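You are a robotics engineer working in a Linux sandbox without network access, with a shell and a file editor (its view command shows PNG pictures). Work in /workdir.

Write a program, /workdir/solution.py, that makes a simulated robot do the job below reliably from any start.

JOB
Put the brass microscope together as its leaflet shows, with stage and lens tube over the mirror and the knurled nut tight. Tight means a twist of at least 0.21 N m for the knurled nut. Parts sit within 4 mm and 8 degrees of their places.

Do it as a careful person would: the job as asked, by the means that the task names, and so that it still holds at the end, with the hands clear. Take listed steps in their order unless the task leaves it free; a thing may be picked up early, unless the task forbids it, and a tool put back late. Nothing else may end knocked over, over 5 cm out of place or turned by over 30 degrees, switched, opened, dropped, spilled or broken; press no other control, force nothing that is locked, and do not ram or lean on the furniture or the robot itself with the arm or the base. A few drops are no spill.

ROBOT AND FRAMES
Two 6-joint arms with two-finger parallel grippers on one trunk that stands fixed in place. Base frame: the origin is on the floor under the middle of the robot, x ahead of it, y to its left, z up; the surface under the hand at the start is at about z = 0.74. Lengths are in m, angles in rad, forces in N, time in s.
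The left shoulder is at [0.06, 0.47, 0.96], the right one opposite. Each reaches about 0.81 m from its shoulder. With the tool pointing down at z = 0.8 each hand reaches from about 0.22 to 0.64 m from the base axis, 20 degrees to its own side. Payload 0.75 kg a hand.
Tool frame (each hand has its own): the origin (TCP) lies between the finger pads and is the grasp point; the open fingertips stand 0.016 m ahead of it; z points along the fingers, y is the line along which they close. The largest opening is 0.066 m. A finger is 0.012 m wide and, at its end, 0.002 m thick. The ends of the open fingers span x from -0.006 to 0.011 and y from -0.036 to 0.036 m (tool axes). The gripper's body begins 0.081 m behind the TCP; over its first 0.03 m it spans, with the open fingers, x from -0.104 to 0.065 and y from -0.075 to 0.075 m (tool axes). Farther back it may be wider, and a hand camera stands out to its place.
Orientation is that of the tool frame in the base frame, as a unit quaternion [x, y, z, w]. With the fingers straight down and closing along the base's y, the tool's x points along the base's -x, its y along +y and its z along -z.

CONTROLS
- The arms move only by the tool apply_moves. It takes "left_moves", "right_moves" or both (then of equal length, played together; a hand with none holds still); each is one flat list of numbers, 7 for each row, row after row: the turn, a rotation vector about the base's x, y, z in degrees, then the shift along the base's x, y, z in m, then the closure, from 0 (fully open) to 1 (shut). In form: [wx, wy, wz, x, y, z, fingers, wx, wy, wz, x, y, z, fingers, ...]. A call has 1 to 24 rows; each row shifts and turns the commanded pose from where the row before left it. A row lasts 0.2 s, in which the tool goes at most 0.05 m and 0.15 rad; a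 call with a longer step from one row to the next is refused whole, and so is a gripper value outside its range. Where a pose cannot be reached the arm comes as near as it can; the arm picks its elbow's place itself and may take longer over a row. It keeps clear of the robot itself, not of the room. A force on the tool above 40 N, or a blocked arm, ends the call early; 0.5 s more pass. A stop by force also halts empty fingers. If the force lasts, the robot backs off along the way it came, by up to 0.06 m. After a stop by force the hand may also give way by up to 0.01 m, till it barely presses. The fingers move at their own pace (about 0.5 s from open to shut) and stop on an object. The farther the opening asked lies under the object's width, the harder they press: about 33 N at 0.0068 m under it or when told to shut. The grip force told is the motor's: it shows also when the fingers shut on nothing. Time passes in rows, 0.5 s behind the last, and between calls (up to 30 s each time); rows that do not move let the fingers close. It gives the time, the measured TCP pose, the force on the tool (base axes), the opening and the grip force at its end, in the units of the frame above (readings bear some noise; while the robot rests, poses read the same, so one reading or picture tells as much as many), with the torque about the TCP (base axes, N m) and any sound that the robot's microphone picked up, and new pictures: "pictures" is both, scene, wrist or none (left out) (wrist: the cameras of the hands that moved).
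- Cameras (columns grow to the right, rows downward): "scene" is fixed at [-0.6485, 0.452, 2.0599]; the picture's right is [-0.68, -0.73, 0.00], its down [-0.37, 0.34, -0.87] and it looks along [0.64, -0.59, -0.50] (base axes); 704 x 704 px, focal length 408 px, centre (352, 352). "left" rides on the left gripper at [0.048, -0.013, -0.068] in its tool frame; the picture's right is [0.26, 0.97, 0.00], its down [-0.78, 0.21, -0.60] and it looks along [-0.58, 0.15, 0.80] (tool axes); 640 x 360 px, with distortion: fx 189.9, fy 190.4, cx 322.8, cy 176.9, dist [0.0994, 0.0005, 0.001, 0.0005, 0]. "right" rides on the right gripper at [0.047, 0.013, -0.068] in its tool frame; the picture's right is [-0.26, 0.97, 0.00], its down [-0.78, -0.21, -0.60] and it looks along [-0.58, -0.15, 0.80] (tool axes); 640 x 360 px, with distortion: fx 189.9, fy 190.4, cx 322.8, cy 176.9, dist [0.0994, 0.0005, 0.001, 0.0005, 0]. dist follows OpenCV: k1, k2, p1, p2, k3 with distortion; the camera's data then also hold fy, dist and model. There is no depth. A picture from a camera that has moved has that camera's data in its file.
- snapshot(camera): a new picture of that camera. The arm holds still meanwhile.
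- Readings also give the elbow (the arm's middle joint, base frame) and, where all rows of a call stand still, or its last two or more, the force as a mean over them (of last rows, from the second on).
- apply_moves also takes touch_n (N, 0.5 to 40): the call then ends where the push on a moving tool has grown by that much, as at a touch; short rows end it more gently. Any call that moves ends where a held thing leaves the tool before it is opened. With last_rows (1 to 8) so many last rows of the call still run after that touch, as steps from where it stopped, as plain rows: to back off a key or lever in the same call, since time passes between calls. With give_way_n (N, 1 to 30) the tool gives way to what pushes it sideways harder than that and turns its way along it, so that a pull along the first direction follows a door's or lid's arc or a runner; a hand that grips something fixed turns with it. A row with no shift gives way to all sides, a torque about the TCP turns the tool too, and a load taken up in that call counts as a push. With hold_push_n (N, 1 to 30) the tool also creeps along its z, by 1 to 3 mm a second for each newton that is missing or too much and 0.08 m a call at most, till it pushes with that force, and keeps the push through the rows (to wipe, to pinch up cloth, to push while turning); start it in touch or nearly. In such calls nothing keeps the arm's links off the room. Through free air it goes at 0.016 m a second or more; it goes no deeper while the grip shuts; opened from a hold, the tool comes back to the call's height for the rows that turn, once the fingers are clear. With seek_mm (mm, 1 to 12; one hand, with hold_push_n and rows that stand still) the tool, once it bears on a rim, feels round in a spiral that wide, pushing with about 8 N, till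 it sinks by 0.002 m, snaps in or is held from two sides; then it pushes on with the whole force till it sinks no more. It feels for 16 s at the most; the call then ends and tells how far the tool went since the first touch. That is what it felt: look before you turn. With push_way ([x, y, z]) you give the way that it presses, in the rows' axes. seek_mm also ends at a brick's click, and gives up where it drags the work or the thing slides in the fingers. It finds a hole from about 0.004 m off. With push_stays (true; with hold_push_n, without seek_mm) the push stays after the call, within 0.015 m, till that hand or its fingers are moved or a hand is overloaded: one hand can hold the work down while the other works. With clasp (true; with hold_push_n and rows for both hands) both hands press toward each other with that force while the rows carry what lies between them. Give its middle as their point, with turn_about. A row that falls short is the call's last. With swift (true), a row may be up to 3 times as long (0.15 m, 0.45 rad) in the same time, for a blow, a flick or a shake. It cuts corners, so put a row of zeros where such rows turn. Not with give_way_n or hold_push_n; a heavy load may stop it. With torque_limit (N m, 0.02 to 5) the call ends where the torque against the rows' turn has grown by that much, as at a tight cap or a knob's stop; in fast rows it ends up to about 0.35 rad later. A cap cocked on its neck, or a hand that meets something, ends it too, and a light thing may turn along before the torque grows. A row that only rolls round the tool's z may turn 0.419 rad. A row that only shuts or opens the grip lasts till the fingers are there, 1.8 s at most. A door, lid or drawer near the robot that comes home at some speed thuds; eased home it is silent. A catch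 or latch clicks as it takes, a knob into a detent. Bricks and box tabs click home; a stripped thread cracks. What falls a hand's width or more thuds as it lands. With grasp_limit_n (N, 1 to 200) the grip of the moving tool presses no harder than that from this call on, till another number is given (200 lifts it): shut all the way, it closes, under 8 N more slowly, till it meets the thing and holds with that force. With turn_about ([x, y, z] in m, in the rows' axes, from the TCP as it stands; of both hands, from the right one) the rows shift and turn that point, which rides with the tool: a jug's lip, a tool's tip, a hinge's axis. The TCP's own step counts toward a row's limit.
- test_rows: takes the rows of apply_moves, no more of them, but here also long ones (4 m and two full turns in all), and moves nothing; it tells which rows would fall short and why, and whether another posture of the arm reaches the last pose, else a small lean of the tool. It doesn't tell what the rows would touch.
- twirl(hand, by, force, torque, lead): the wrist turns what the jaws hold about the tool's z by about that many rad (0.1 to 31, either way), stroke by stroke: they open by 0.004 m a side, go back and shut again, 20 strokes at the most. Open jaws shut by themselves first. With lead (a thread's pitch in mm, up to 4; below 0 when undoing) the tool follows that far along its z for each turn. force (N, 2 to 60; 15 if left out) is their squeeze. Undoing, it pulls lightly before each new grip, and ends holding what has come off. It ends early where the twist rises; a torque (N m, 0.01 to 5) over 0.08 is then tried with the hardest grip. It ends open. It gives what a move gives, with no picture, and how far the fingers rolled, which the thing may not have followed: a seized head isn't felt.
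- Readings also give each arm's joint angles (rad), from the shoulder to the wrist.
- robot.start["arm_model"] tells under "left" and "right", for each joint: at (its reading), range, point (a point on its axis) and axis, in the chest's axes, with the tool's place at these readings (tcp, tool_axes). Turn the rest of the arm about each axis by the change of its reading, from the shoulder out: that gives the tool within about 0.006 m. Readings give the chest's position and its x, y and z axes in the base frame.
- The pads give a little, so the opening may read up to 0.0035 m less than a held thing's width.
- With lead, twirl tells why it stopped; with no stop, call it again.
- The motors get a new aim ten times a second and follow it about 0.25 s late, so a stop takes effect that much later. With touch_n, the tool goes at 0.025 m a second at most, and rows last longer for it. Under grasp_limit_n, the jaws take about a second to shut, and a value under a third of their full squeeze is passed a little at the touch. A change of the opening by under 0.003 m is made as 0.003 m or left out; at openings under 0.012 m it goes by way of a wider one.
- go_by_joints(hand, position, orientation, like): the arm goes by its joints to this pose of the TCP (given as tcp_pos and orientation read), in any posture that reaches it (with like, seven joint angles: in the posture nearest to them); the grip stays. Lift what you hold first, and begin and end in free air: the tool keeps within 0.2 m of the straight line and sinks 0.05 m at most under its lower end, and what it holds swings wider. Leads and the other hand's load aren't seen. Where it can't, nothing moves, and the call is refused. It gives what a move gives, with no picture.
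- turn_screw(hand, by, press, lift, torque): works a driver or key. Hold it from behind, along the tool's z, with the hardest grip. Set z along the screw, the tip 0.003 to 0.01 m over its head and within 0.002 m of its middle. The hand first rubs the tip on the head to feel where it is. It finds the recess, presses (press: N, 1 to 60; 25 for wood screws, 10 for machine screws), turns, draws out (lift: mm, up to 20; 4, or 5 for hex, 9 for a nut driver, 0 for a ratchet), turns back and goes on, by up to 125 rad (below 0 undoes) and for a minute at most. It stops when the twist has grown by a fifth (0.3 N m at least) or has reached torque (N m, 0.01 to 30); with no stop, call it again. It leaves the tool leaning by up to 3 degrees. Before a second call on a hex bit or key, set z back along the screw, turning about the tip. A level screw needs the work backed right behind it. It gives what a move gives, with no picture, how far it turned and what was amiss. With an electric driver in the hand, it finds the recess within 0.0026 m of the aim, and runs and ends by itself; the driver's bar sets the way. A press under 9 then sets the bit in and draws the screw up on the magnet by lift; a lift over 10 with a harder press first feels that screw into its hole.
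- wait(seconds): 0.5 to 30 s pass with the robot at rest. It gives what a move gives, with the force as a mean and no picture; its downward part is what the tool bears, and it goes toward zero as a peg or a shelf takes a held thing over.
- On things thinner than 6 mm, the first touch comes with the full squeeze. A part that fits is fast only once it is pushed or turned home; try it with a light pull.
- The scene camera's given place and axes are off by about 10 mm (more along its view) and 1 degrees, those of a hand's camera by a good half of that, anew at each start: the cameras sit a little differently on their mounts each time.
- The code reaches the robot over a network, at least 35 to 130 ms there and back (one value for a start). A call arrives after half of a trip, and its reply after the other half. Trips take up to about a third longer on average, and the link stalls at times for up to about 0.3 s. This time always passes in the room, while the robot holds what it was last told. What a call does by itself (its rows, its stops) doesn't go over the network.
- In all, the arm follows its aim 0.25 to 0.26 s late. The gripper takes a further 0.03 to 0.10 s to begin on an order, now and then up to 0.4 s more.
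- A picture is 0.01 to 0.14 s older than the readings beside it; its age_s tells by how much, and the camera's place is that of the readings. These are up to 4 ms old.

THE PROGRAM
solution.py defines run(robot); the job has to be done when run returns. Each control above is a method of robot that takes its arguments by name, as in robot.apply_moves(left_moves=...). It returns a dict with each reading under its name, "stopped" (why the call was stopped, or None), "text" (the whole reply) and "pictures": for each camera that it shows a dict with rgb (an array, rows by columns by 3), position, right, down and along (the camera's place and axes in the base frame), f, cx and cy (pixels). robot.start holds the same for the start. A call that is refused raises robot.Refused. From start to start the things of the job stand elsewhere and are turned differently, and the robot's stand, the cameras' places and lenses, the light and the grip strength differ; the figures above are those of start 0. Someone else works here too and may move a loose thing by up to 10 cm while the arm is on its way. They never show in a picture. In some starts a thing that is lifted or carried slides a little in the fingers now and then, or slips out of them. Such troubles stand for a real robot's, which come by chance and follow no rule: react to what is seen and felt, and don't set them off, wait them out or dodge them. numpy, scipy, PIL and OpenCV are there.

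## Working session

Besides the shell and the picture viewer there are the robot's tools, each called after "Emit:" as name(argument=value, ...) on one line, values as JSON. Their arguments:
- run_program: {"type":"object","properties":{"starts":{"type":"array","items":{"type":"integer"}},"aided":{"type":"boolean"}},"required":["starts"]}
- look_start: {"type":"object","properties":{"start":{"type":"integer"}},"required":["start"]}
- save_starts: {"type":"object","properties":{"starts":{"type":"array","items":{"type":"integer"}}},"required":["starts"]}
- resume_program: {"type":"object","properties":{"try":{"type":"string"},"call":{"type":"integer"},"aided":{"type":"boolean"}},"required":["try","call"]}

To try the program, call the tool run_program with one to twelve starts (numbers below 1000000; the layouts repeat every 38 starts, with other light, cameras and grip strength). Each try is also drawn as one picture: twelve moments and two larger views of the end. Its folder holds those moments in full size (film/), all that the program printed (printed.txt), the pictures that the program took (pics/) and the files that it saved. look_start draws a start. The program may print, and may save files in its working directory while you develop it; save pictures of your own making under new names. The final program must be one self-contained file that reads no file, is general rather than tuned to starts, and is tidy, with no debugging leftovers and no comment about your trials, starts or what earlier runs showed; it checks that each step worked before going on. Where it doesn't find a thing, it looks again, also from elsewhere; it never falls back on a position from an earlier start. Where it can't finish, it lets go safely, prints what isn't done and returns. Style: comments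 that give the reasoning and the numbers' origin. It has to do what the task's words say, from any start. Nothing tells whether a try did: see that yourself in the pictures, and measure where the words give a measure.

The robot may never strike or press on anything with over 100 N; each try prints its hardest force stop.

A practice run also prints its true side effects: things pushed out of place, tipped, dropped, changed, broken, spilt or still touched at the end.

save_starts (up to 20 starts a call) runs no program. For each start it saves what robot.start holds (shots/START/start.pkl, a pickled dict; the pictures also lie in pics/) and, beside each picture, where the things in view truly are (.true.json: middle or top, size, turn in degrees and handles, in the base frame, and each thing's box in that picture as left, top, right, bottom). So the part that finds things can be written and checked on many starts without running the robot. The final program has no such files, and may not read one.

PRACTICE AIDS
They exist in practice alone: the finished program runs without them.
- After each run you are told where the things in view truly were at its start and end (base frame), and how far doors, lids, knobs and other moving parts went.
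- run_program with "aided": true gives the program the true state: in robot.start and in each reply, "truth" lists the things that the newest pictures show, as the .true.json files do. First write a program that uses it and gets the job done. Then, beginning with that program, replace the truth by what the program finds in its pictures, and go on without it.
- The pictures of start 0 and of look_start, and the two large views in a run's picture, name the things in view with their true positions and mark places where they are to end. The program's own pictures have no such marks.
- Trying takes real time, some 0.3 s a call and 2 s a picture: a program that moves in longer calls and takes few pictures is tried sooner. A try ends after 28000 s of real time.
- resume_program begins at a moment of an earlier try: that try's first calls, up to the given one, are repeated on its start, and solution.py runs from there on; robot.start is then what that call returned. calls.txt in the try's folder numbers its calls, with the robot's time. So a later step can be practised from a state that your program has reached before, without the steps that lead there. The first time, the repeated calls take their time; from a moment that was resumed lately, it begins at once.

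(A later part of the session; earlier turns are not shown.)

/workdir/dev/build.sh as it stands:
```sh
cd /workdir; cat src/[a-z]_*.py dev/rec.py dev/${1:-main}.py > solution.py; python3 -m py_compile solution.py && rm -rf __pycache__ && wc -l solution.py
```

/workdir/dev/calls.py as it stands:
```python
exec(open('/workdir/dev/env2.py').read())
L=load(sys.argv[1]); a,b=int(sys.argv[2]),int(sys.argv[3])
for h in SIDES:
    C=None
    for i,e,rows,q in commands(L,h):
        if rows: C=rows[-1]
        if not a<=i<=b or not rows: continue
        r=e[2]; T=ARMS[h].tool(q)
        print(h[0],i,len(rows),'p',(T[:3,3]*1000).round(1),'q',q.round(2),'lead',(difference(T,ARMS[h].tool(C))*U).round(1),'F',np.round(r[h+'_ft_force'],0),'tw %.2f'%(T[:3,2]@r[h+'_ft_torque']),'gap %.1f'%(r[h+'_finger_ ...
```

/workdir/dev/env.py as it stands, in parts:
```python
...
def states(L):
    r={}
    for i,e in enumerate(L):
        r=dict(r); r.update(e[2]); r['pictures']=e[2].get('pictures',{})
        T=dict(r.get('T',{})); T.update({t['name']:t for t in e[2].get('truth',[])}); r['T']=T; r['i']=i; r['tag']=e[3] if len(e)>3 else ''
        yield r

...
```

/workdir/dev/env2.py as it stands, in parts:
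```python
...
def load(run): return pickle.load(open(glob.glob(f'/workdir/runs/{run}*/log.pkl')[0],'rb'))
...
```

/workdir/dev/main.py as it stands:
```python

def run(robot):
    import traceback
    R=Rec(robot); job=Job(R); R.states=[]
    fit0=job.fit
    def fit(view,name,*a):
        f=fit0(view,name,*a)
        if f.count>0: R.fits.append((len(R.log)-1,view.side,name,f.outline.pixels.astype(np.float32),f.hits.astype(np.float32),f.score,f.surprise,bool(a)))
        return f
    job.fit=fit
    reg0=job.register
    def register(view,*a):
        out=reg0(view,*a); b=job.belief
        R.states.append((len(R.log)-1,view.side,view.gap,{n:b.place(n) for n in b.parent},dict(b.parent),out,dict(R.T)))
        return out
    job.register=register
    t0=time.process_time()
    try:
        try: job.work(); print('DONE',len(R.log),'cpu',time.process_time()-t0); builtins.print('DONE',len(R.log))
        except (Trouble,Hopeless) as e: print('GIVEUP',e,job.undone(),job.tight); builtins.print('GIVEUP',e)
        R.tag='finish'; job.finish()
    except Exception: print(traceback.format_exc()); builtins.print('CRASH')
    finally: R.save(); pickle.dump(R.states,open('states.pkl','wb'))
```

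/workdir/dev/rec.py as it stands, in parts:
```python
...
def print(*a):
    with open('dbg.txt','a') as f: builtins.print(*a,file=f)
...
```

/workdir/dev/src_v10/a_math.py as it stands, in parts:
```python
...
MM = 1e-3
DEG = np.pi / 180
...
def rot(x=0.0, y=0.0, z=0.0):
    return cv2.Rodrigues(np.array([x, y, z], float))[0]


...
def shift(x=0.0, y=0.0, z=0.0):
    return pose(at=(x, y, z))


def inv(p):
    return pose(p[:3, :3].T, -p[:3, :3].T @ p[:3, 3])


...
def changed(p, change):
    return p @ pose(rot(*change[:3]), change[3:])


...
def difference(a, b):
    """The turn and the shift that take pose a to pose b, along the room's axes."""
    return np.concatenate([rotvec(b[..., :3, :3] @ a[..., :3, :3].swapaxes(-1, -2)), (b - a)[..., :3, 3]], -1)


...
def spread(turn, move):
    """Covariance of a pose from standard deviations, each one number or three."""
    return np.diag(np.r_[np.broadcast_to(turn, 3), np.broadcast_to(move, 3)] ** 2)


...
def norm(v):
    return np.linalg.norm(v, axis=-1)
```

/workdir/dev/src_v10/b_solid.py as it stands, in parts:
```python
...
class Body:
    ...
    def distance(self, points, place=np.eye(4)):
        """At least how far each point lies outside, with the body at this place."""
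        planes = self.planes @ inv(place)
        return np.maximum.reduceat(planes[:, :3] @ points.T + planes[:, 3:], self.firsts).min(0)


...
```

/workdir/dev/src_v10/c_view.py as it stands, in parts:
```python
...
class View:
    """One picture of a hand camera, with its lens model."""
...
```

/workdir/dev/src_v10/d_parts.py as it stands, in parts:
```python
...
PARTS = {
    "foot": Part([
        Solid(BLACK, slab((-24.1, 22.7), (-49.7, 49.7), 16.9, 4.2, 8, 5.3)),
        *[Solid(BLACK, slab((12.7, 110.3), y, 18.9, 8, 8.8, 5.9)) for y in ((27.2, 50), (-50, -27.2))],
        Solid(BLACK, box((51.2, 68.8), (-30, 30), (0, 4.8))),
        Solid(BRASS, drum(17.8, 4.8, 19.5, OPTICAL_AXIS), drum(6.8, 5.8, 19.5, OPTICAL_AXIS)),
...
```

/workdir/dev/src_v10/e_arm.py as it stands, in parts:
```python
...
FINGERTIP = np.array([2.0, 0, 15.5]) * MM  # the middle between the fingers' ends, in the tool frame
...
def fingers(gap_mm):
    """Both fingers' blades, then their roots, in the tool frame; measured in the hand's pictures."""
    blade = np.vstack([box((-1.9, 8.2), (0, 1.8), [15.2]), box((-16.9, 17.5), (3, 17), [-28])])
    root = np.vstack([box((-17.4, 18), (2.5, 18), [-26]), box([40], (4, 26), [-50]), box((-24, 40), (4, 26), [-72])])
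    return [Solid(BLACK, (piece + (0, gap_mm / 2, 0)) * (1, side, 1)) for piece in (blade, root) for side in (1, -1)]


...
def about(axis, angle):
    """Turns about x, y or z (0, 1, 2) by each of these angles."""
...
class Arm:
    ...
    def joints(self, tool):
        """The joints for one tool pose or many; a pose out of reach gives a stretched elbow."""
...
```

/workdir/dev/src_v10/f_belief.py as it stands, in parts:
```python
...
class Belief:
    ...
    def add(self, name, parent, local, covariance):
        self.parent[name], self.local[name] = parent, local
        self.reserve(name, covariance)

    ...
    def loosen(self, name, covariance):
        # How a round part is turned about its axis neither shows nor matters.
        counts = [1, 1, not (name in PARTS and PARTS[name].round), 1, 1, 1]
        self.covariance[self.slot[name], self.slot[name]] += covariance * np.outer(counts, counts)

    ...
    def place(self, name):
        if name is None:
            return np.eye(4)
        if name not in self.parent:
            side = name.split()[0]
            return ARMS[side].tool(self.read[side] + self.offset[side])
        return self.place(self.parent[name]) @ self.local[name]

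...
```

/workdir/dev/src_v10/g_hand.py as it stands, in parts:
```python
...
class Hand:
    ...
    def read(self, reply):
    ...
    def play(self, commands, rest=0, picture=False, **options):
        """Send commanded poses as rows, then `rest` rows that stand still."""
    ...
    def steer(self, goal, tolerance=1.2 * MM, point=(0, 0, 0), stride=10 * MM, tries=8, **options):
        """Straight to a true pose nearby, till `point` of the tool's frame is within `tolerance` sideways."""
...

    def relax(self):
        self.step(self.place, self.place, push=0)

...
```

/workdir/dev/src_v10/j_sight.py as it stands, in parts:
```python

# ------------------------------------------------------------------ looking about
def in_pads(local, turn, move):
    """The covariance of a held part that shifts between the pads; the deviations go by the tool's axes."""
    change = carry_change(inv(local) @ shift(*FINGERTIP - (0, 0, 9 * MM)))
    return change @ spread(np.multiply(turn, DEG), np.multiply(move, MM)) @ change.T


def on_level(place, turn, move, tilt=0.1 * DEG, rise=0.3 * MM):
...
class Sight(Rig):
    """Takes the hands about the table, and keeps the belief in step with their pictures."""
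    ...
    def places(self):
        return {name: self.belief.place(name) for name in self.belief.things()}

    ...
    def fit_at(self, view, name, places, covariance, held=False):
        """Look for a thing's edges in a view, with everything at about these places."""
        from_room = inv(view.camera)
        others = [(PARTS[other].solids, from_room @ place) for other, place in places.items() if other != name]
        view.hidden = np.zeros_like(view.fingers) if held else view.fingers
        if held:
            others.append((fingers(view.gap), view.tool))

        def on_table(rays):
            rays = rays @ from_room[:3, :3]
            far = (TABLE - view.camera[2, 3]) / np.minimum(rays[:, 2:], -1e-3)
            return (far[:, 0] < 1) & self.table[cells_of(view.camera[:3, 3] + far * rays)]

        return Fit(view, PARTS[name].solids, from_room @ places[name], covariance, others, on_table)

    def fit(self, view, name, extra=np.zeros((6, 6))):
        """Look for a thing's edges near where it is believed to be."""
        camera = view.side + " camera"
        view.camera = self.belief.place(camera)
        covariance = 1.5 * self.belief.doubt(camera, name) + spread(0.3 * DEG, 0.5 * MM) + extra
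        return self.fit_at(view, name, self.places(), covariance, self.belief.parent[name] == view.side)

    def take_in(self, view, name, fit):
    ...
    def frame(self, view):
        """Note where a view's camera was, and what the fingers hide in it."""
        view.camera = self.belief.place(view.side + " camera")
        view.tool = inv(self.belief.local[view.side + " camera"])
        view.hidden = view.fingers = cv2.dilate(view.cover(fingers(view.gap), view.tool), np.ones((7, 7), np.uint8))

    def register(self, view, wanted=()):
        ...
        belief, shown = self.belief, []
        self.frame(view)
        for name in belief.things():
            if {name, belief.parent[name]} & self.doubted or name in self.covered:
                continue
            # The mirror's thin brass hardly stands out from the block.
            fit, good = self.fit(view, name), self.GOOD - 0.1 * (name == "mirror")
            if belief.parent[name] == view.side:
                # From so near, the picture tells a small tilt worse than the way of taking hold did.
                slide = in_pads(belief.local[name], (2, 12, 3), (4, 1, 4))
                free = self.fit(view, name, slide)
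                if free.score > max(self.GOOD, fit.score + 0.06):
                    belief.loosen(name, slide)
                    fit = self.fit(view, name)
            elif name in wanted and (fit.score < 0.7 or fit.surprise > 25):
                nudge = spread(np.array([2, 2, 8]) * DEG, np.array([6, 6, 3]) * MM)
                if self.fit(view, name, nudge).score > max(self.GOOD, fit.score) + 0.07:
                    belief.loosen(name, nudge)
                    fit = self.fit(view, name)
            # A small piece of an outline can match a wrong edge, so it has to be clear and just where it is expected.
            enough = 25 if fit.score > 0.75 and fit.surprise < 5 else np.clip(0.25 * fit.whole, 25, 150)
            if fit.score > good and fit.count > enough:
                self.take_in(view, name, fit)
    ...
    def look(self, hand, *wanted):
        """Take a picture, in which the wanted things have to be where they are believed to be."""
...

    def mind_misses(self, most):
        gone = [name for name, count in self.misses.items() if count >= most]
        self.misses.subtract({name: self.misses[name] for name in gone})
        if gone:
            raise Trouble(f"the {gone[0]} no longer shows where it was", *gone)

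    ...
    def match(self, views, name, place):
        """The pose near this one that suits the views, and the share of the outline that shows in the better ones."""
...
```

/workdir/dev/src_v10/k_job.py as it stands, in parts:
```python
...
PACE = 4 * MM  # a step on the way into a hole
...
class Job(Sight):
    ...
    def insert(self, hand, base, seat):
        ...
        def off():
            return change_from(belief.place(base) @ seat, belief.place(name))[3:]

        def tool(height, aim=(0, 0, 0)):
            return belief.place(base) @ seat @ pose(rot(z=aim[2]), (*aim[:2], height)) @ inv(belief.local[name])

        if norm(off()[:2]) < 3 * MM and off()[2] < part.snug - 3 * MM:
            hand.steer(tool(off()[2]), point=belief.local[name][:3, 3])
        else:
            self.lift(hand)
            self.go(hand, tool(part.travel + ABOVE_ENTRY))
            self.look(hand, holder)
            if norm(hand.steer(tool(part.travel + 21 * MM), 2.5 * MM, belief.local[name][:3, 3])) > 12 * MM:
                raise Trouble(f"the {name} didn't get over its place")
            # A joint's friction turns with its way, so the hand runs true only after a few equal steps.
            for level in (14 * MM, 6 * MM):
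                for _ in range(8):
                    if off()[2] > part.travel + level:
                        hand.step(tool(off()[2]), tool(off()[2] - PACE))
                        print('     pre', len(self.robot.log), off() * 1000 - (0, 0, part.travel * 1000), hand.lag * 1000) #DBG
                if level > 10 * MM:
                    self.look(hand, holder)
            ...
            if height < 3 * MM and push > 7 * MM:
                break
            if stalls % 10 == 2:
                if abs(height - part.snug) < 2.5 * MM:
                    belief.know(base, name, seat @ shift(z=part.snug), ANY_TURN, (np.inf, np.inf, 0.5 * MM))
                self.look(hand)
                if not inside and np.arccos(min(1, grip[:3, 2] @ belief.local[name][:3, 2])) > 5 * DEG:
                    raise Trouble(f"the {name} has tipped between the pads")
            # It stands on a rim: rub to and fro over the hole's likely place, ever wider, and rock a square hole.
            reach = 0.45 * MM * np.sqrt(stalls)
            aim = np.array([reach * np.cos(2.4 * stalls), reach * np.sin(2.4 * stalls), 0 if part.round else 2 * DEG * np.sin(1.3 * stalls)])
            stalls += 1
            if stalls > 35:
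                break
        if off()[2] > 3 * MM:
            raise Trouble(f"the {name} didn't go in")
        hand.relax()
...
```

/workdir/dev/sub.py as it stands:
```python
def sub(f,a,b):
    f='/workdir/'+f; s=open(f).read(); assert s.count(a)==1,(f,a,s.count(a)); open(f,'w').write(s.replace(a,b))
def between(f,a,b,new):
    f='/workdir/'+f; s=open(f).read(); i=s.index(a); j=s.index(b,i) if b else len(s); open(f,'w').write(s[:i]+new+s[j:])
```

```bash
cd /workdir; export OMP_NUM_THREADS=1 OPENBLAS_NUM_THREADS=1; python3 dev/calls.py 033_start28 122 153 | cut -c1-170; python3 - <<'E'
import pickle
L=pickle.load(open('/workdir/runs/033_start28/log.pkl','rb'))
for i in (130,137): print(L[i][1],L[i][2]['text'][:900], L[i][2]['time']-L[i-1][2]['time'])
E
```

```text
r 122 1 p [340.9  79.  821.9] q [ 1.23  1.1   0.6  -0.43  1.36  1.27] lead [ 0.5 -0.1 -0.5 -0.1  5.5  0.7] F [-2. -4.  1.] tw -0.03 gap 38.4 P  
r 123 2 p [340.9  81.8 811.1] q [ 1.24  1.14  0.57 -0.44  1.35  1.28] lead [ 0.7 -0.2 -0.6 -0.6  8.   4. ] F [ -3. -11.   0.] tw -0.05 gap 38.4   
r 124 1 p [340.1  85.4 815.5] q [ 1.24  1.15  0.53 -0.44  1.37  1.28] lead [ 0.6 -0.  -0.4  0.1  6.7  4.4] F [ -4. -12.   1.] tw -0.04 gap 38.4   
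r 125 1 p [340.5  86.6 814.5] q [ 1.24  1.15  0.54 -0.45  1.36  1.29] lead [ 0.   0.4 -0.4 -0.1  4.7  1.4] F [1. 3. 1.] tw -0.03 gap 38.4   
r 126 1 p [339.3  84.7 809.9] q [ 1.24  1.16  0.53 -0.44  1.37  1.29] lead [ 0.4  0.3 -0.   1.2  5.4  3.7] F [-2. -5.  0.] tw 0.06 gap 38.4   
r 127 1 p [338.   83.5 798.1] q [ 1.24  1.16  0.56 -0.44  1.34  1.29] lead [ 0.8  0.1 -0.6  3.2  6.3 11.5] F [ 2. 10. -2.] tw -0.01 gap 38.4   
r 128 1 p [337.9  83.6 797.5] q [ 1.24  1.16  0.57 -0.44  1.34  1.29] lead [ 0.8  0.1 -0.7  3.3  6.2 12.1] F [ 3.  9. -2.] tw -0.05 gap 38.4 P  
r 129 2 p [339.9  87.5 806.2] q [ 1.24  1.16  0.54 -0.44  1.35  1.29] lead [ 0.7 -0.1 -0.7  3.9  4.8  4. ] F [ -3. -12.   1.] tw -0.01 gap 38.4   
r 130 2 p [340.1  85.7 800.1] q [ 1.24  1.16  0.56 -0.45  1.33  1.3 ] lead [ 0.6  0.  -0.9  4.2  4.4  4.8] F [-3. -8. -0.] tw 0.00 gap 38.4   
r 131 2 p [340.3  85.4 800.8] q [ 1.24  1.16  0.57 -0.45  1.33  1.3 ] lead [ 0.8 -0.  -1.1  4.9  5.1  4.7] F [ -4. -11.   2.] tw -0.02 gap 38.4   
r 132 2 p [340.3  87.1 794.1] q [ 1.24  1.16  0.58 -0.45  1.3   1.29] lead [ 0.3  0.1 -0.6  5.3  2.4  4.9] F [0. 4. 1.] tw 0.08 gap 38.4   
r 133 2 p [340.6  87.4 794.1] q [ 1.24  1.15  0.6  -0.45  1.28  1.28] lead [-0.4  0.4 -0.9  5.4 -0.  -0.2] F [1. 8. 6.] tw 0.03 gap 38.4   
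r 134 1 p [340.6  87.5 794.1] q [ 1.24  1.15  0.6  -0.45  1.28  1.28] lead [-0.4  0.4 -0.9  5.4 -0.1 -0.2] F [1. 7. 5.] tw 0.04 gap 38.4 P  
r 135 1 p [340.8  84.4 794.3] q [ 1.24  1.16  0.59 -0.45  1.31  1.28] lead [ 0.1  0.4 -1.3  5.1  1.9 -0.1] F [ -4. -10.   3.] tw -0.06 gap 38.4   
r 136 2 p [342.6  86.3 809.4] q [ 1.24  1.16  0.54 -0.45  1.35  1.32] lead [ 0.7  0.1 -0.9  4.5  4.1  4.5] F [ -4. -12.   2.] tw -0.07 gap 38.4   
r 137 2 p [343.   88.4 815.7] q [ 1.24  1.17  0.49 -0.45  1.38  1.32] lead [ 1.6 -0.2 -0.7  5.6  6.  17.5] F [-0.  0. -2.] tw -0.02 gap 38.4   
r 138 4 p [341.2  84.5 795.4] q [ 1.24  1.16  0.58 -0.45  1.31  1.31] lead [ 1.4 -0.3 -0.3  4.6  7.4 18.5] F [ 5. 14. -2.] tw 0.06 gap 38.4   
r 139 3 p [342.4  87.  795.7] q [ 1.24  1.16  0.58 -0.45  1.3   1.31] lead [ 0.5  0.1 -0.5  2.3  5.   5.9] F [-0.  0.  0.] tw 0.04 gap 38.4   
r 140 2 p [342.   86.5 794.1] q [ 1.24  1.14  0.62 -0.46  1.27  1.29] lead [-0.2  0.5 -0.4  1.8  2.4  5.2] F [ 4. 12.  2.] tw 0.07 gap 38.4   
r 141 1 p [340.9  82.8 794.2] q [ 1.24  1.14  0.61 -0.45  1.29  1.28] lead [ 0.2  0.5 -0.3  2.   3.8  2. ] F [ -4. -11.   2.] tw 0.06 gap 38.4   
r 142 1 p [341.2  85.5 798.3] q [ 1.24  1.16  0.56 -0.44  1.33  1.27] lead [ 0.9  0.  -1.1  2.6  5.5  4.4] F [ -4. -12.   1.] tw -0.08 gap 38.4   
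r 143 2 p [342.7  86.6 807.2] q [ 1.24  1.16  0.53 -0.45  1.35  1.33] lead [ 1.1 -0.1 -0.7  0.8  6.9  7. ] F [-3. -9.  0.] tw -0.10 gap 38.4   
r 144 2 p [343.6  88.  812.8] q [ 1.24  1.17  0.51 -0.45  1.37  1.33] lead [ 0.9  0.  -0.2  0.9  6.   4.7] F [ -2. -10.   1.] tw -0.00 gap 38.4   
r 145 3 p [341.7  85.  797.9] q [ 1.24  1.17  0.55 -0.45  1.33  1.3 ] lead [ 1.1 -0.   0.2 -0.4  7.6 13.1] F [ 2.  6. -2.] tw 0.02 gap 38.4   
r 146 2 p [341.   85.9 795. ] q [ 1.24  1.17  0.56 -0.45  1.32  1.29] lead [ 0.7 -0.1  0.2 -1.   7.   7.6] F [ 3.  6. -1.] tw 0.02 gap 38.4   
r 147 1 p [340.3  86.  794.2] q [ 1.24  1.16  0.58 -0.45  1.3   1.3 ] lead [ 0.3  0.1  0.1 -1.1  6.6  4.8] F [3. 9. 2.] tw -0.04 gap 38.4   
r 148 1 p [340.3  85.9 794.2] q [ 1.24  1.16  0.57 -0.45  1.31  1.29] lead [ 0.5  0.1  0.  -1.   7.3  6.4] F [-1. -6. -0.] tw 0.01 gap 38.4   
r 149 2 p [340.2  86.3 794.2] q [ 1.24  1.15  0.61 -0.46  1.28  1.29] lead [-0.1  0.7  0.2 -1.1  4.  -0.3] F [4. 9. 5.] tw 0.06 gap 38.4   
r 150 1 p [340.2  86.3 794.2] q [ 1.24  1.14  0.62 -0.46  1.28  1.29] lead [-0.2  0.8  0.1 -1.1  4.  -0.3] F [3. 8. 5.] tw 0.04 gap 38.4 P  
r 151 2 p [338.9  87.1 801.2] q [ 1.24  1.15  0.59 -0.45  1.31  1.29] lead [ 0.5  0.2 -1.   2.8  5.8  3.8] F [ -4. -11.   1.] tw 0.02 gap 38.4   
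r 152 2 p [342.1  91.9 825. ] q [ 1.24  1.15  0.5  -0.45  1.37  1.32] lead [ 1.   0.1 -0.8  1.2  6.   7. ] F [-3. -9. -1.] tw -0.02 gap 38.4   
r 153 5 p [342.8  92.9 833.4] q [ 1.24  1.16  0.46 -0.45  1.4   1.32] lead [ 2.  -0.2 -0.3  1.4  7.5 19. ] F [-0. -2. -2.] tw 0.01 gap 38.4   
{'right_moves': [-0.23028742759624113, -0.026941680728613478, -0.07897865365943832, 0.00025444235662486214, -0.0011140740713214553, -0.0027791452248568937, 1.0, -0.20918874018608843, -0.034285932370857995, -0.07902233838415068, 0.0002748697622705909, -0.0010556731527393004, -0.0025368648406377536, 1.0], 'pictures': 'none'} time: 260.0
left_tcp_pos: [0.2817, 0.443, 1.032]
left_orientation: [0.021, 0.999, -0.008, 0.024]
left_ft_force: [0.6, -1.2, -0.3]
left_ft_torque: [-0.02, -0.02, -0.05]
left_finger_gap: 0.0277
left_gripper_force: 0.0
left_joint angles: [0.11, -0.478, 0.0, 2.124, 0.012, 1.449, 0.066]
left_elbow: [-0.0251, 0.479, 1.2539]
right_tcp_pos: [0.3401, 0.0857, 0.8001]
right_orientation: [-0.015, 0.975, -0.023, 0.222]
right_ft_force: [-3.2, -8.0, -0.3]
right_ft_torque: [0.07, 0.08, 0.03]
right_finger_gap: 0.0384
right_gripper_force: 22.0
right_joint angles: [1.239, 1.162, 0.0, 0.557, -0.449, 1.332, 1.295]
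right_elbow: [0.1571, -0.1868, 1.025]
right joints allow a turn about the tool's z of: [1.745, -4.363]
chest position: [0.0001, 0.0001, 0.96]
chest axes: [[1.0, 0.0, 0.0], [0.0, 1.0, 0.0], [0.0, 0.0, 1.0]] 1.1999999999999886
{'right_moves': [0.593464766333667, -0.22514518499041294, -0.19867930541676676, 0.000704717535569721, 0.001905443620037084, 0.008732708121370836, 1.0, 0.7485228910996855, -0.2752305325129356, -0.1989323089633677, 0.0007895535911970342, 0.00214817103719514, 0.010543516520318819, 1.0], 'pictures': 'none'} time: 266.7
left_tcp_pos: [0.2817, 0.4431, 1.0321]
left_orientation: [0.02, 0.999, -0.008, 0.024]
left_ft_force: [1.6, 0.3, 0.4]
left_ft_torque: [-0.01, 0.0, -0.03]
left_finger_gap: 0.0277
left_gripper_force: 0.0
left_joint angles: [0.11, -0.48, 0.0, 2.124, 0.012, 1.449, 0.066]
left_elbow: [-0.0251, 0.479, 1.2539]
right_tcp_pos: [0.343, 0.0884, 0.8157]
right_orientation: [0.009, 0.974, -0.016, 0.225]
right_ft_force: [-0.2, 0.3, -1.5]
right_ft_torque: [-0.08, -0.01, -0.02]
right_finger_gap: 0.0384
right_gripper_force: 22.3
right_joint angles: [1.237, 1.169, 0.0, 0.492, -0.449, 1.379, 1.319]
right_elbow: [0.158, -0.187, 1.022]
right joints allow a turn about the tool's z of: [1.745, -4.363]
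chest position: [0.0001, 0.0001, 0.96]
chest axes: [[1.0, 0.0, 0.0], [0.0, 1.0, 0.0], [0.0, 0.0, 1.0]] 1.0
```

```bash
cd /workdir; export OMP_NUM_THREADS=1 OPENBLAS_NUM_THREADS=1; cat > dev/elbow.py <<'E'
import sys,glob,re,pickle,os,numpy as np
out=[]
for d in sorted(sum([glob.glob(f'/workdir/runs/{p}*') for p in sys.argv[1:]],[])):
    if not os.path.exists(d+'/log.pkl'): continue
    cur=None; here=[]
    for l in open(d+'/dbg.txt'):
        w=l.split()
        if l.startswith('MOVE'): cur=dict(run=d.split('/')[-1],name=w[3],side=w[2],lean=w[6],steps=[],at=w[1]); here.append(cur) if w[4]!='table' else 0
        m=re.match(r'\s{6}(\d+) (\d+) \[([^\]]*)\]',l)
        if m and cur: cur['steps'].append((int(m[1]),int(m[2]),*map(float,m[3].split())))
    L=pickle.load(open(d+'/log.pkl','rb'))
    for c in here:
        if c['steps']:
            s=np.array(c['steps']); q=L[int(s[0,0])-1][2][c['side']+'_joint angles']
            out.append((q[3],q[1],c['name'][:3],c['run'][:3]+'_'+c['run'][9:],c['lean'],int(s[:,1].max()),np.hypot(s[:3,2],s[:3,3]).max(),np.diff(s[:,4]).max(initial=0)))
out.sort()
for o in out[:40]: print('%.2f %.2f %s %s lean %s stalls %d off %.1f up %.1f'%o)
a=np.array([(o[0],o[5],o[6]) for o in out])
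for lo,hi in ((0,.7),(.7,.85),(.85,1.1),(1.1,1.5),(1.5,3)):
    m=(a[:,0]>=lo)&(a[:,0]<hi); print(lo,hi,m.sum(),'stalls>=3',(a[m,1]>=3).mean().round(2),'off',a[m,2].mean().round(2))
E
python3 dev/elbow.py 026 029 032 033
```

```text
0.53 1.16 mir 033_28 lean 20 stalls 14 off 3.8 up 23.7
0.60 1.14 mir 033_34 lean 20 stalls 0 off 0.8 up 0.0
0.72 1.07 mir 029_21 lean 20 stalls 8 off 2.5 up 0.2
0.73 1.06 mir 032_26 lean 20 stalls 0 off 2.3 up 0.1
0.73 0.95 arm 029_21 lean 45 stalls 35 off 1.9 up 0.4
0.73 1.06 mir 026_2 lean 15 stalls 2 off 3.0 up 0.2
0.75 0.95 arm 029_21 lean 45 stalls 35 off 1.7 up 0.2
0.75 1.07 mir 033_35 lean 30 stalls 6 off 3.4 up 0.1
0.75 1.07 mir 033_21 lean 25 stalls 9 off 1.4 up 0.3
0.76 0.98 col 029_8 lean 55 stalls 35 off 1.9 up 1.0
0.76 1.11 mir 033_37 lean 40 stalls 3 off 2.1 up 0.1
0.77 0.97 col 029_8 lean 55 stalls 0 off 1.8 up 0.0
0.77 1.06 mir 033_29 lean 25 stalls 4 off 1.0 up 0.0
0.78 1.07 mir 026_1 lean 25 stalls 16 off 2.2 up 0.3
0.79 0.83 arm 033_33 lean 10 stalls 1 off 1.0 up 0.0
0.79 0.84 sta 026_5 lean 20 stalls 1 off 3.0 up 0.0
0.80 1.06 mir 026_0 lean 30 stalls 0 off 1.0 up 0.0
0.81 1.04 mir 033_17 lean 20 stalls 0 off 1.9 up 0.0
0.82 0.80 eye 029_8 lean 50 stalls 8 off 2.1 up 0.5
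0.82 1.07 mir 029_19 lean 35 stalls 0 off 1.2 up 0.0
0.85 1.00 mir 026_14 lean 15 stalls 14 off 4.3 up 0.3
0.85 0.74 tub 033_21 lean 35 stalls 3 off 4.5 up 0.2
0.87 0.87 nut 033_17 lean 40 stalls 0 off 1.2 up 0.0
0.88 1.00 mir 029_32 lean 20 stalls 4 off 0.6 up 0.0
0.88 1.00 mir 026_12 lean 25 stalls 0 off 2.9 up 0.0
0.89 0.76 sta 029_8 lean 0 stalls 0 off 1.0 up 0.0
0.89 0.77 arm 029_8 lean 5 stalls 0 off 1.0 up 0.0
0.89 0.98 mir 029_20 lean 15 stalls 11 off 1.8 up 0.1
0.89 0.76 sta 029_7 lean 0 stalls 1 off 1.1 up 0.0
0.90 0.69 eye 026_1 lean 30 stalls 0 off 2.3 up 0.1
0.91 0.76 arm 033_21 lean 5 stalls 0 off 1.4 up 0.0
0.91 0.81 col 029_32 lean 35 stalls 0 off 2.3 up 0.1
0.91 0.76 sta 033_21 lean 0 stalls 0 off 0.8 up 0.1
0.92 0.76 sta 033_18 lean 0 stalls 2 off 1.5 up 0.0
0.92 0.83 col 033_29 lean 40 stalls 14 off 2.9 up 1.1
0.92 0.79 sta 026_4 lean 30 stalls 2 off 0.6 up 0.0
0.92 0.74 nut 026_13 lean 0 stalls 7 off 2.3 up 0.1
0.92 0.75 arm 029_32 lean 5 stalls 0 off 0.9 up 0.0
0.92 0.76 arm 033_31 lean 0 stalls 2 off 1.8 up 0.0
0.93 0.74 col 033_33 lean 10 stalls 2 off 1.9 up 0.0
0 0.7 2 stalls>=3 0.5 off 2.3
0.7 0.85 19 stalls>=3 0.58 off 2.09
0.85 1.1 106 stalls>=3 0.24 off 1.6
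1.1 1.5 91 stalls>=3 0.3 off 1.75
1.5 3 37 stalls>=3 0.51 off 2.82
```

```bash
cd /workdir; export OMP_NUM_THREADS=1 OPENBLAS_NUM_THREADS=1; cat dev/sub.py; grep -n "def distance" -A14 src/b_solid.py; python3 - <<'E'
exec(open('dev/sub.py').read())
sub('j_sight',"""            others.append((fingers(view.gap), view.tool))
""","""            # The camera looks right past the fingers' roots, which are modelled too generously for that.
            others.append((fingers(view.gap)[:2], view.tool))
""")
sub('j_sight',"""    def fit(self, view, name, extra=np.zeros((6, 6))):
        \"\"\"Look for a thing's edges near where it is believed to be.\"\"\"
""","""    def fit(self, view, name, extra=np.zeros((6, 6)), aside=np.eye(4)):
        \"\"\"Look for a thing's edges near where it is believed to be, or `aside` from there.\"\"\"
""")
sub('j_sight',"""        return self.fit_at(view, name, self.places(), covariance, self.belief.parent[name] == view.side)
""","""        places = {**self.places(), name: self.belief.place(name) @ aside}
        return self.fit_at(view, name, places, covariance, self.belief.parent[name] == view.side)

    def follow_slide(self, view, name, fit):
        \"\"\"The fit of a held part, after allowing for a slide between the pads if the picture speaks for one.

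        That isn't done at all times: from so near, the picture tells a small tilt worse than the way of taking hold did.\"\"\"
        belief, local = self.belief, self.belief.local[name]
        slide, aside = in_pads(local, (2, 12, 3), (4, 1, 4)), np.eye(4)
        best = self.fit(view, name, slide).score
        if max(best, fit.score) < self.GOOD + 0.12:
            # Among so many tries a wrong one may look fair, so it takes a clear match.
            least = max(best, fit.score, self.GOOD) + 0.1
            for way in SLIDES:
                if PARTS[name].body.distance(FINGERTIP[None], way @ local)[0] < 4 * MM:
                    far = self.fit(view, name, slide, inv(local) @ way @ local)
                    if far.score > least and far.count > 0.25 * far.whole:
                        best, least, aside = far.score, far.score, far.step
                        aside = changed(inv(local) @ way @ local, far.step)
        if best < max(self.GOOD, fit.score + 0.06):
            return fit
        print('   SLID', len(self.robot.log) - 1, name, f'{fit.score:.2f} {best:.2f}', difference(local, local @ aside) * U) #DBG
        belief.local[name] = local @ aside
        belief.loosen(name, slide)
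        return self.fit(view, name)
""")
sub('j_sight',"""                        best, least, aside = far.score, far.score, far.step
                        aside = changed(inv(local) @ way @ local, far.step)
""","""                        best = least = far.score
                        aside = changed(inv(local) @ way @ local, far.step)
""")
between('j_sight',"                # From so near, the picture tells a small tilt worse than the way of taking hold did.\n                slide","            elif name in wanted","""                fit = self.follow_slide(view, name, fit)
""")
sub('j_sight',"""# ------------------------------------------------------------------ looking about
""","""# ------------------------------------------------------------------ looking about
# How a part may slide and swing between the pads without leaving them, in the tool frame.
SLIDES = [shift(x * MM, 0, z * MM) @ shift(*FINGERTIP) @ about(1, swing * DEG) @ shift(*-FINGERTIP)
          for x in range(-24, 25, 12) for z in range(0, 31, 10) for swing in (-25, 0, 25)]


""")
sub('j_sight',"""    def mind_misses(self, most):
        gone = [name for name, count in self.misses.items() if count >= most]
""","""    def mind_misses(self, most, names=PARTS):
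        gone = [name for name in names if self.misses[name] >= most]
""")
sub('k_job',"""            self.look(hand, holder)
            if norm(hand.steer(tool(part.travel + 21""","""            self.look(hand, holder)
            self.mind_misses(2, [name])
            if norm(hand.steer(tool(part.travel + 21""")
sub('g_hand',"""    def relax(self):
""","""    def rub(self, reach):
        \"\"\"Take the command once round an ellipse with these half axes, along and across the arm, or till the tool sinks.

        Returns how far the tool followed along either axis.\"\"\"
        middle, axes, visited = self.command, rot(z=self.arm.signs[0] * self.joints[0])[:, :2], [self.reading[:3, 3]]
        for quarter in range(5):
            angles = np.pi / 2 * (quarter - np.array([0.5, 0]))
            self.play([shift(*axes @ (reach * (np.cos(angle), np.sin(angle)))) @ middle for angle in angles])
            visited.append(self.reading[:3, 3])
            if visited[0][2] - visited[-1][2] > 1.5 * MM:
                break
        self.play([middle])
        return np.ptp(visited @ axes, axis=0) / 2

    def relax(self):
""")
E
grep -n "stalls" src/k_job.py
```

```text
def sub(f,a,b):
    f='/workdir/'+f; s=open(f).read(); assert s.count(a)==1,(f,a,s.count(a)); open(f,'w').write(s.replace(a,b))
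def between(f,a,b,new):
    f='/workdir/'+f; s=open(f).read(); i=s.index(a); j=s.index(b,i) if b else len(s); open(f,'w').write(s[:i]+new+s[j:])
86:    def distance(self, points, place=np.eye(4)):
87-        """At least how far each point lies outside, with the body at this place."""
88-        planes = self.planes @ inv(place)
89-        return np.maximum.reduceat(planes[:, :3] @ points.T + planes[:, 3:], self.firsts).min(0)
90-
91-
92-def box(x, y, z):
93-    return np.array([(a, b, c) for a in x for b in y for c in z], float)
94-
95-
96-def slab(x, y, height, top, bottom, corner):
97-    """A box on the table with rounded edges; the last three numbers are their radii."""
98-    steps = np.linspace(0, np.pi / 2, 4)
99-    points = []
100-    for radius, level, way in ((top, height - top, 1), (bottom, bottom, -1)):
129:        stalls, push, grip = 0, PACE, belief.local[name]
136:            print('     ', len(self.robot.log), stalls, off() * 1000, aim * 1000, 'push %.1f' % (push * 1000)) #DBG
143:                    stalls = 0
147:            if stalls % 10 == 2:
154:            reach = 0.45 * MM * np.sqrt(stalls)
155:            aim = np.array([reach * np.cos(2.4 * stalls), reach * np.sin(2.4 * stalls), 0 if part.round else 2 * DEG * np.sin(1.3 * stalls)])
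156:            stalls += 1
157:            if stalls > 35:Traceback (most recent call last):
  File "<stdin>", line 2, in <module>
  File "<string>", line 2, in sub
FileNotFoundError: [Errno 2] No such file or directory: '/workdir/j_sight'
```

```bash
cd /workdir; export OMP_NUM_THREADS=1 OPENBLAS_NUM_THREADS=1; cat > dev/sub.py <<'E'
def _p(f): return '/workdir/'+(f if '/' in f else f'src/{f}.py')
def sub(f,a,b):
    f=_p(f); s=open(f).read(); assert s.count(a)==1,(f,a,s.count(a)); open(f,'w').write(s.replace(a,b))
def between(f,a,b,new):
    f=_p(f); s=open(f).read(); i=s.index(a); j=s.index(b,i) if b else len(s); open(f,'w').write(s[:i]+new+s[j:])
E
python3 - <<'E'
exec(open('dev/sub.py').read())
sub('j_sight',"""            others.append((fingers(view.gap), view.tool))
""","""            # The camera looks right past the fingers' roots, which are modelled too generously for that.
            others.append((fingers(view.gap)[:2], view.tool))
""")
sub('j_sight',"""    def fit(self, view, name, extra=np.zeros((6, 6))):
        \"\"\"Look for a thing's edges near where it is believed to be.\"\"\"
""","""    def fit(self, view, name, extra=np.zeros((6, 6)), aside=np.eye(4)):
        \"\"\"Look for a thing's edges near where it is believed to be, or `aside` from there.\"\"\"
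""")
sub('j_sight',"""        return self.fit_at(view, name, self.places(), covariance, self.belief.parent[name] == view.side)
""","""        places = {**self.places(), name: self.belief.place(name) @ aside}
        return self.fit_at(view, name, places, covariance, self.belief.parent[name] == view.side)

    def follow_slide(self, view, name, fit):
        \"\"\"The fit of a held part, after allowing for a slide between the pads if the picture speaks for one.

        From so near, the picture tells a small tilt worse than the way of taking hold did.\"\"\"
        belief, local = self.belief, self.belief.local[name]
        slide, aside = in_pads(local, (2, 12, 3), (4, 1, 4)), np.eye(4)
        best = self.fit(view, name, slide).score
        if max(best, fit.score) < self.GOOD + 0.12:
            # Among so many tries a wrong one may look fair, so it takes a clear match.
            least = max(best, fit.score, self.GOOD) + 0.1
            for way in SLIDES:
                if PARTS[name].body.distance(FINGERTIP[None], way @ local)[0] < 4 * MM:
                    far = self.fit(view, name, slide, inv(local) @ way @ local)
                    if far.score > least and far.count > 0.25 * far.whole:
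                        best = least = far.score
                        aside = changed(inv(local) @ way @ local, far.step)
        if best < max(self.GOOD, fit.score + 0.06):
            return fit
        print('   SLID', len(self.robot.log) - 1, name, f'{fit.score:.2f} {best:.2f}', difference(local, local @ aside) * U) #DBG
        belief.local[name] = local @ aside
        belief.loosen(name, slide)
        return self.fit(view, name)
""")
between('j_sight',"                # From so near, the picture tells a small tilt worse than the way of taking hold did.\n                slide","            elif name in wanted","""                fit = self.follow_slide(view, name, fit)
""")
sub('j_sight',"""# ------------------------------------------------------------------ looking about
""","""# ------------------------------------------------------------------ looking about
# How a part may slide and swing between the pads, in the tool frame.
SLIDES = [shift(x * MM, 0, z * MM) @ shift(*FINGERTIP) @ about(1, swing * DEG) @ shift(*-FINGERTIP)
          for x in range(-24, 25, 12) for z in range(0, 31, 10) for swing in (-25, 0, 25)]


""")
sub('j_sight',"""    def mind_misses(self, most):
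        gone = [name for name, count in self.misses.items() if count >= most]
""","""    def mind_misses(self, most, names=PARTS):
        gone = [name for name in names if self.misses[name] >= most]
""")
sub('k_job',"""            self.look(hand, holder)
            if norm(hand.steer(tool(part.travel + 21""","""            self.look(hand, holder)
            self.mind_misses(2, [name])
            if norm(hand.steer(tool(part.travel + 21""")
sub('g_hand',"""    def relax(self):
""","""    def rub(self, reach):
        \"\"\"Take the command once round an ellipse with these half axes, along and across the arm, or till the tool sinks.

        Returns how far the tool followed along either axis.\"\"\"
        middle, axes, visited = self.command, rot(z=self.arm.signs[0] * self.joints[0])[:, :2], [self.reading[:3, 3]]
        for quarter in range(5):
            angles = np.pi / 2 * (quarter - np.array([0.5, 0]))
            self.play([shift(*axes @ (reach * (np.cos(angle), np.sin(angle)))) @ middle for angle in angles])
            visited.append(self.reading[:3, 3])
            if visited[0][2] - visited[-1][2] > 1.5 * MM:
                break
        self.play([middle])
        return np.ptp(visited @ axes, axis=0) / 2

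    def relax(self):
""")
sub('k_job',"        stalls, push, grip = 0, PACE, belief.local[name]\n","        stalls, push, play, grip = 0, PACE, np.full(2, 2.5 * MM), belief.local[name]\n")
between('k_job',"            # It stands on a rim: rub to and fro","            if stalls > 35:","""            # It stands on a rim or has jammed: try round the hole's likely place, and rock a square hole.
            reach = 0.45 * MM * np.sqrt(min(stalls, 5))
            aim = np.array([reach * np.cos(2.4 * stalls), reach * np.sin(2.4 * stalls), 0 if part.round else 2 * DEG * np.sin(1.3 * stalls)])
            stalls += 1
            if stalls > 3 and stalls % 2:
                # Friction may hold the tool against such small steps. So also rub in ever wider circles,
                # with the command farther out by the play that friction leaves.
                wanted = 0.2 * MM * (stalls % 20)
                went = hand.rub(wanted + play)
                print('       rub', len(self.robot.log), f'{wanted * 1000:.1f}', play * 1000, went * 1000, off() * 1000) #DBG
                play = np.clip(play + (wanted - went) / 2 + 0.7 * MM * (went < 0.3 * MM), 0, 9 * MM)
""")
s=open('dev/main.py').read()
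s=s.replace("    t0=time.process_time()\n","""    t0=time.process_time()
    ins0=job.insert; rng=np.random.default_rng(int(abs(robot.start['left_tcp_pos'][0])*1e4))
    def insert(hand,base,seat):
        a=rng.uniform(0,7); r=rng.uniform(1.5,2.5)*MM*(job.moves[hand.holds]<3); print('   BIAS',r*1000*np.cos(a),r*1000*np.sin(a))
        return ins0(hand,base,seat@shift(r*np.cos(a),r*np.sin(a)))
    job.insert=insert
""")
open('dev/bias_test.py','w').write(s)
E
cat > dev/slidetest.py <<'E'
# slidetest.py run call name: rerun follow_slide on a logged picture
exec(open('/workdir/dev/env2.py').read())
class Fake:
    def __init__(s,start): s.start=start; s.log=[]
for a in sys.argv[1:]:
    run,i,name=a.split(':'); i=int(i); L=load(run); S=pickle.load(open(glob.glob(f'/workdir/runs/{run}*/states.pkl')[0],'rb'))
    st=[s for s in S if s[0]<i and s[4].get(name)==s[1]]; st=st[-1] if st and i-st[-1][0]<15 else [s for s in S if s[0]==i][0]; side=st[1]; P=st[3]
    job=Sight(Fake(L[i][2])); b=job.belief
    b.local[side+' camera']=inv(P[side])@P[side+' camera']; b.covariance*=0.02
    b.add(name,side,inv(P[side])@P[name],spread(1*DEG,0.7*MM))
    v=View(L[i][2]['pictures'][side]); v.side,v.gap=side,round(job.hands[side].gap/MM); job.frame(v)
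    t0=time.time(); f0=job.fit(v,name); f=job.follow_slide(v,name,f0); print(a,f'{f0.score:.2f}/{f0.count} -> {f.score:.2f}/{f.count} {time.time()-t0:.1f}s')
E
python3 dev/slidetest.py 033_start16:678:tube 033_start17:814:eyepiece 033_start17:817:eyepiece 033_start16:199:column 033_start16:881:eyepiece 029_start0:244:column 033_start28:114:mirror 033_start28:122:mirror
```

```text
   SLID -1 tube 0.23 0.86 [ 0.05  0.14 -0.24 15.77 -0.54 23.25]
033_start16:678:tube 0.23/404 -> 0.85/378 1.5s
   SLID -1 eyepiece 0.40 0.77 [0. 0. 0. 0. 0. 0.]
033_start17:814:eyepiece 0.40/141 -> 0.75/163 0.1s
   SLID -1 eyepiece 0.28 0.82 [ 0.16 13.55 -0.56 20.04  1.86 15.28]
033_start17:817:eyepiece 0.28/121 -> 0.80/131 0.5s
033_start16:199:column 0.92/186 -> 0.92/186 0.0s
033_start16:881:eyepiece 0.65/187 -> 0.65/187 0.0s
029_start0:244:column 0.27/154 -> 0.27/154 0.5s
033_start28:114:mirror 0.33/475 -> 0.33/475 0.7s
033_start28:122:mirror 0.50/478 -> 0.50/478 0.7s
```

```bash
cd /workdir; export OMP_NUM_THREADS=1 OPENBLAS_NUM_THREADS=1; python3 dev/over.py /tmp/a.png 4 1.5 200 40 440 260 029_start0:236 029_start0:244 029_start0:250 029_start0:254 033_start28:114 033_start28:114r 033_start28:122 033_start28:122r; sh dev/build.sh bias_test
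```

```text
2606 solution.py
```

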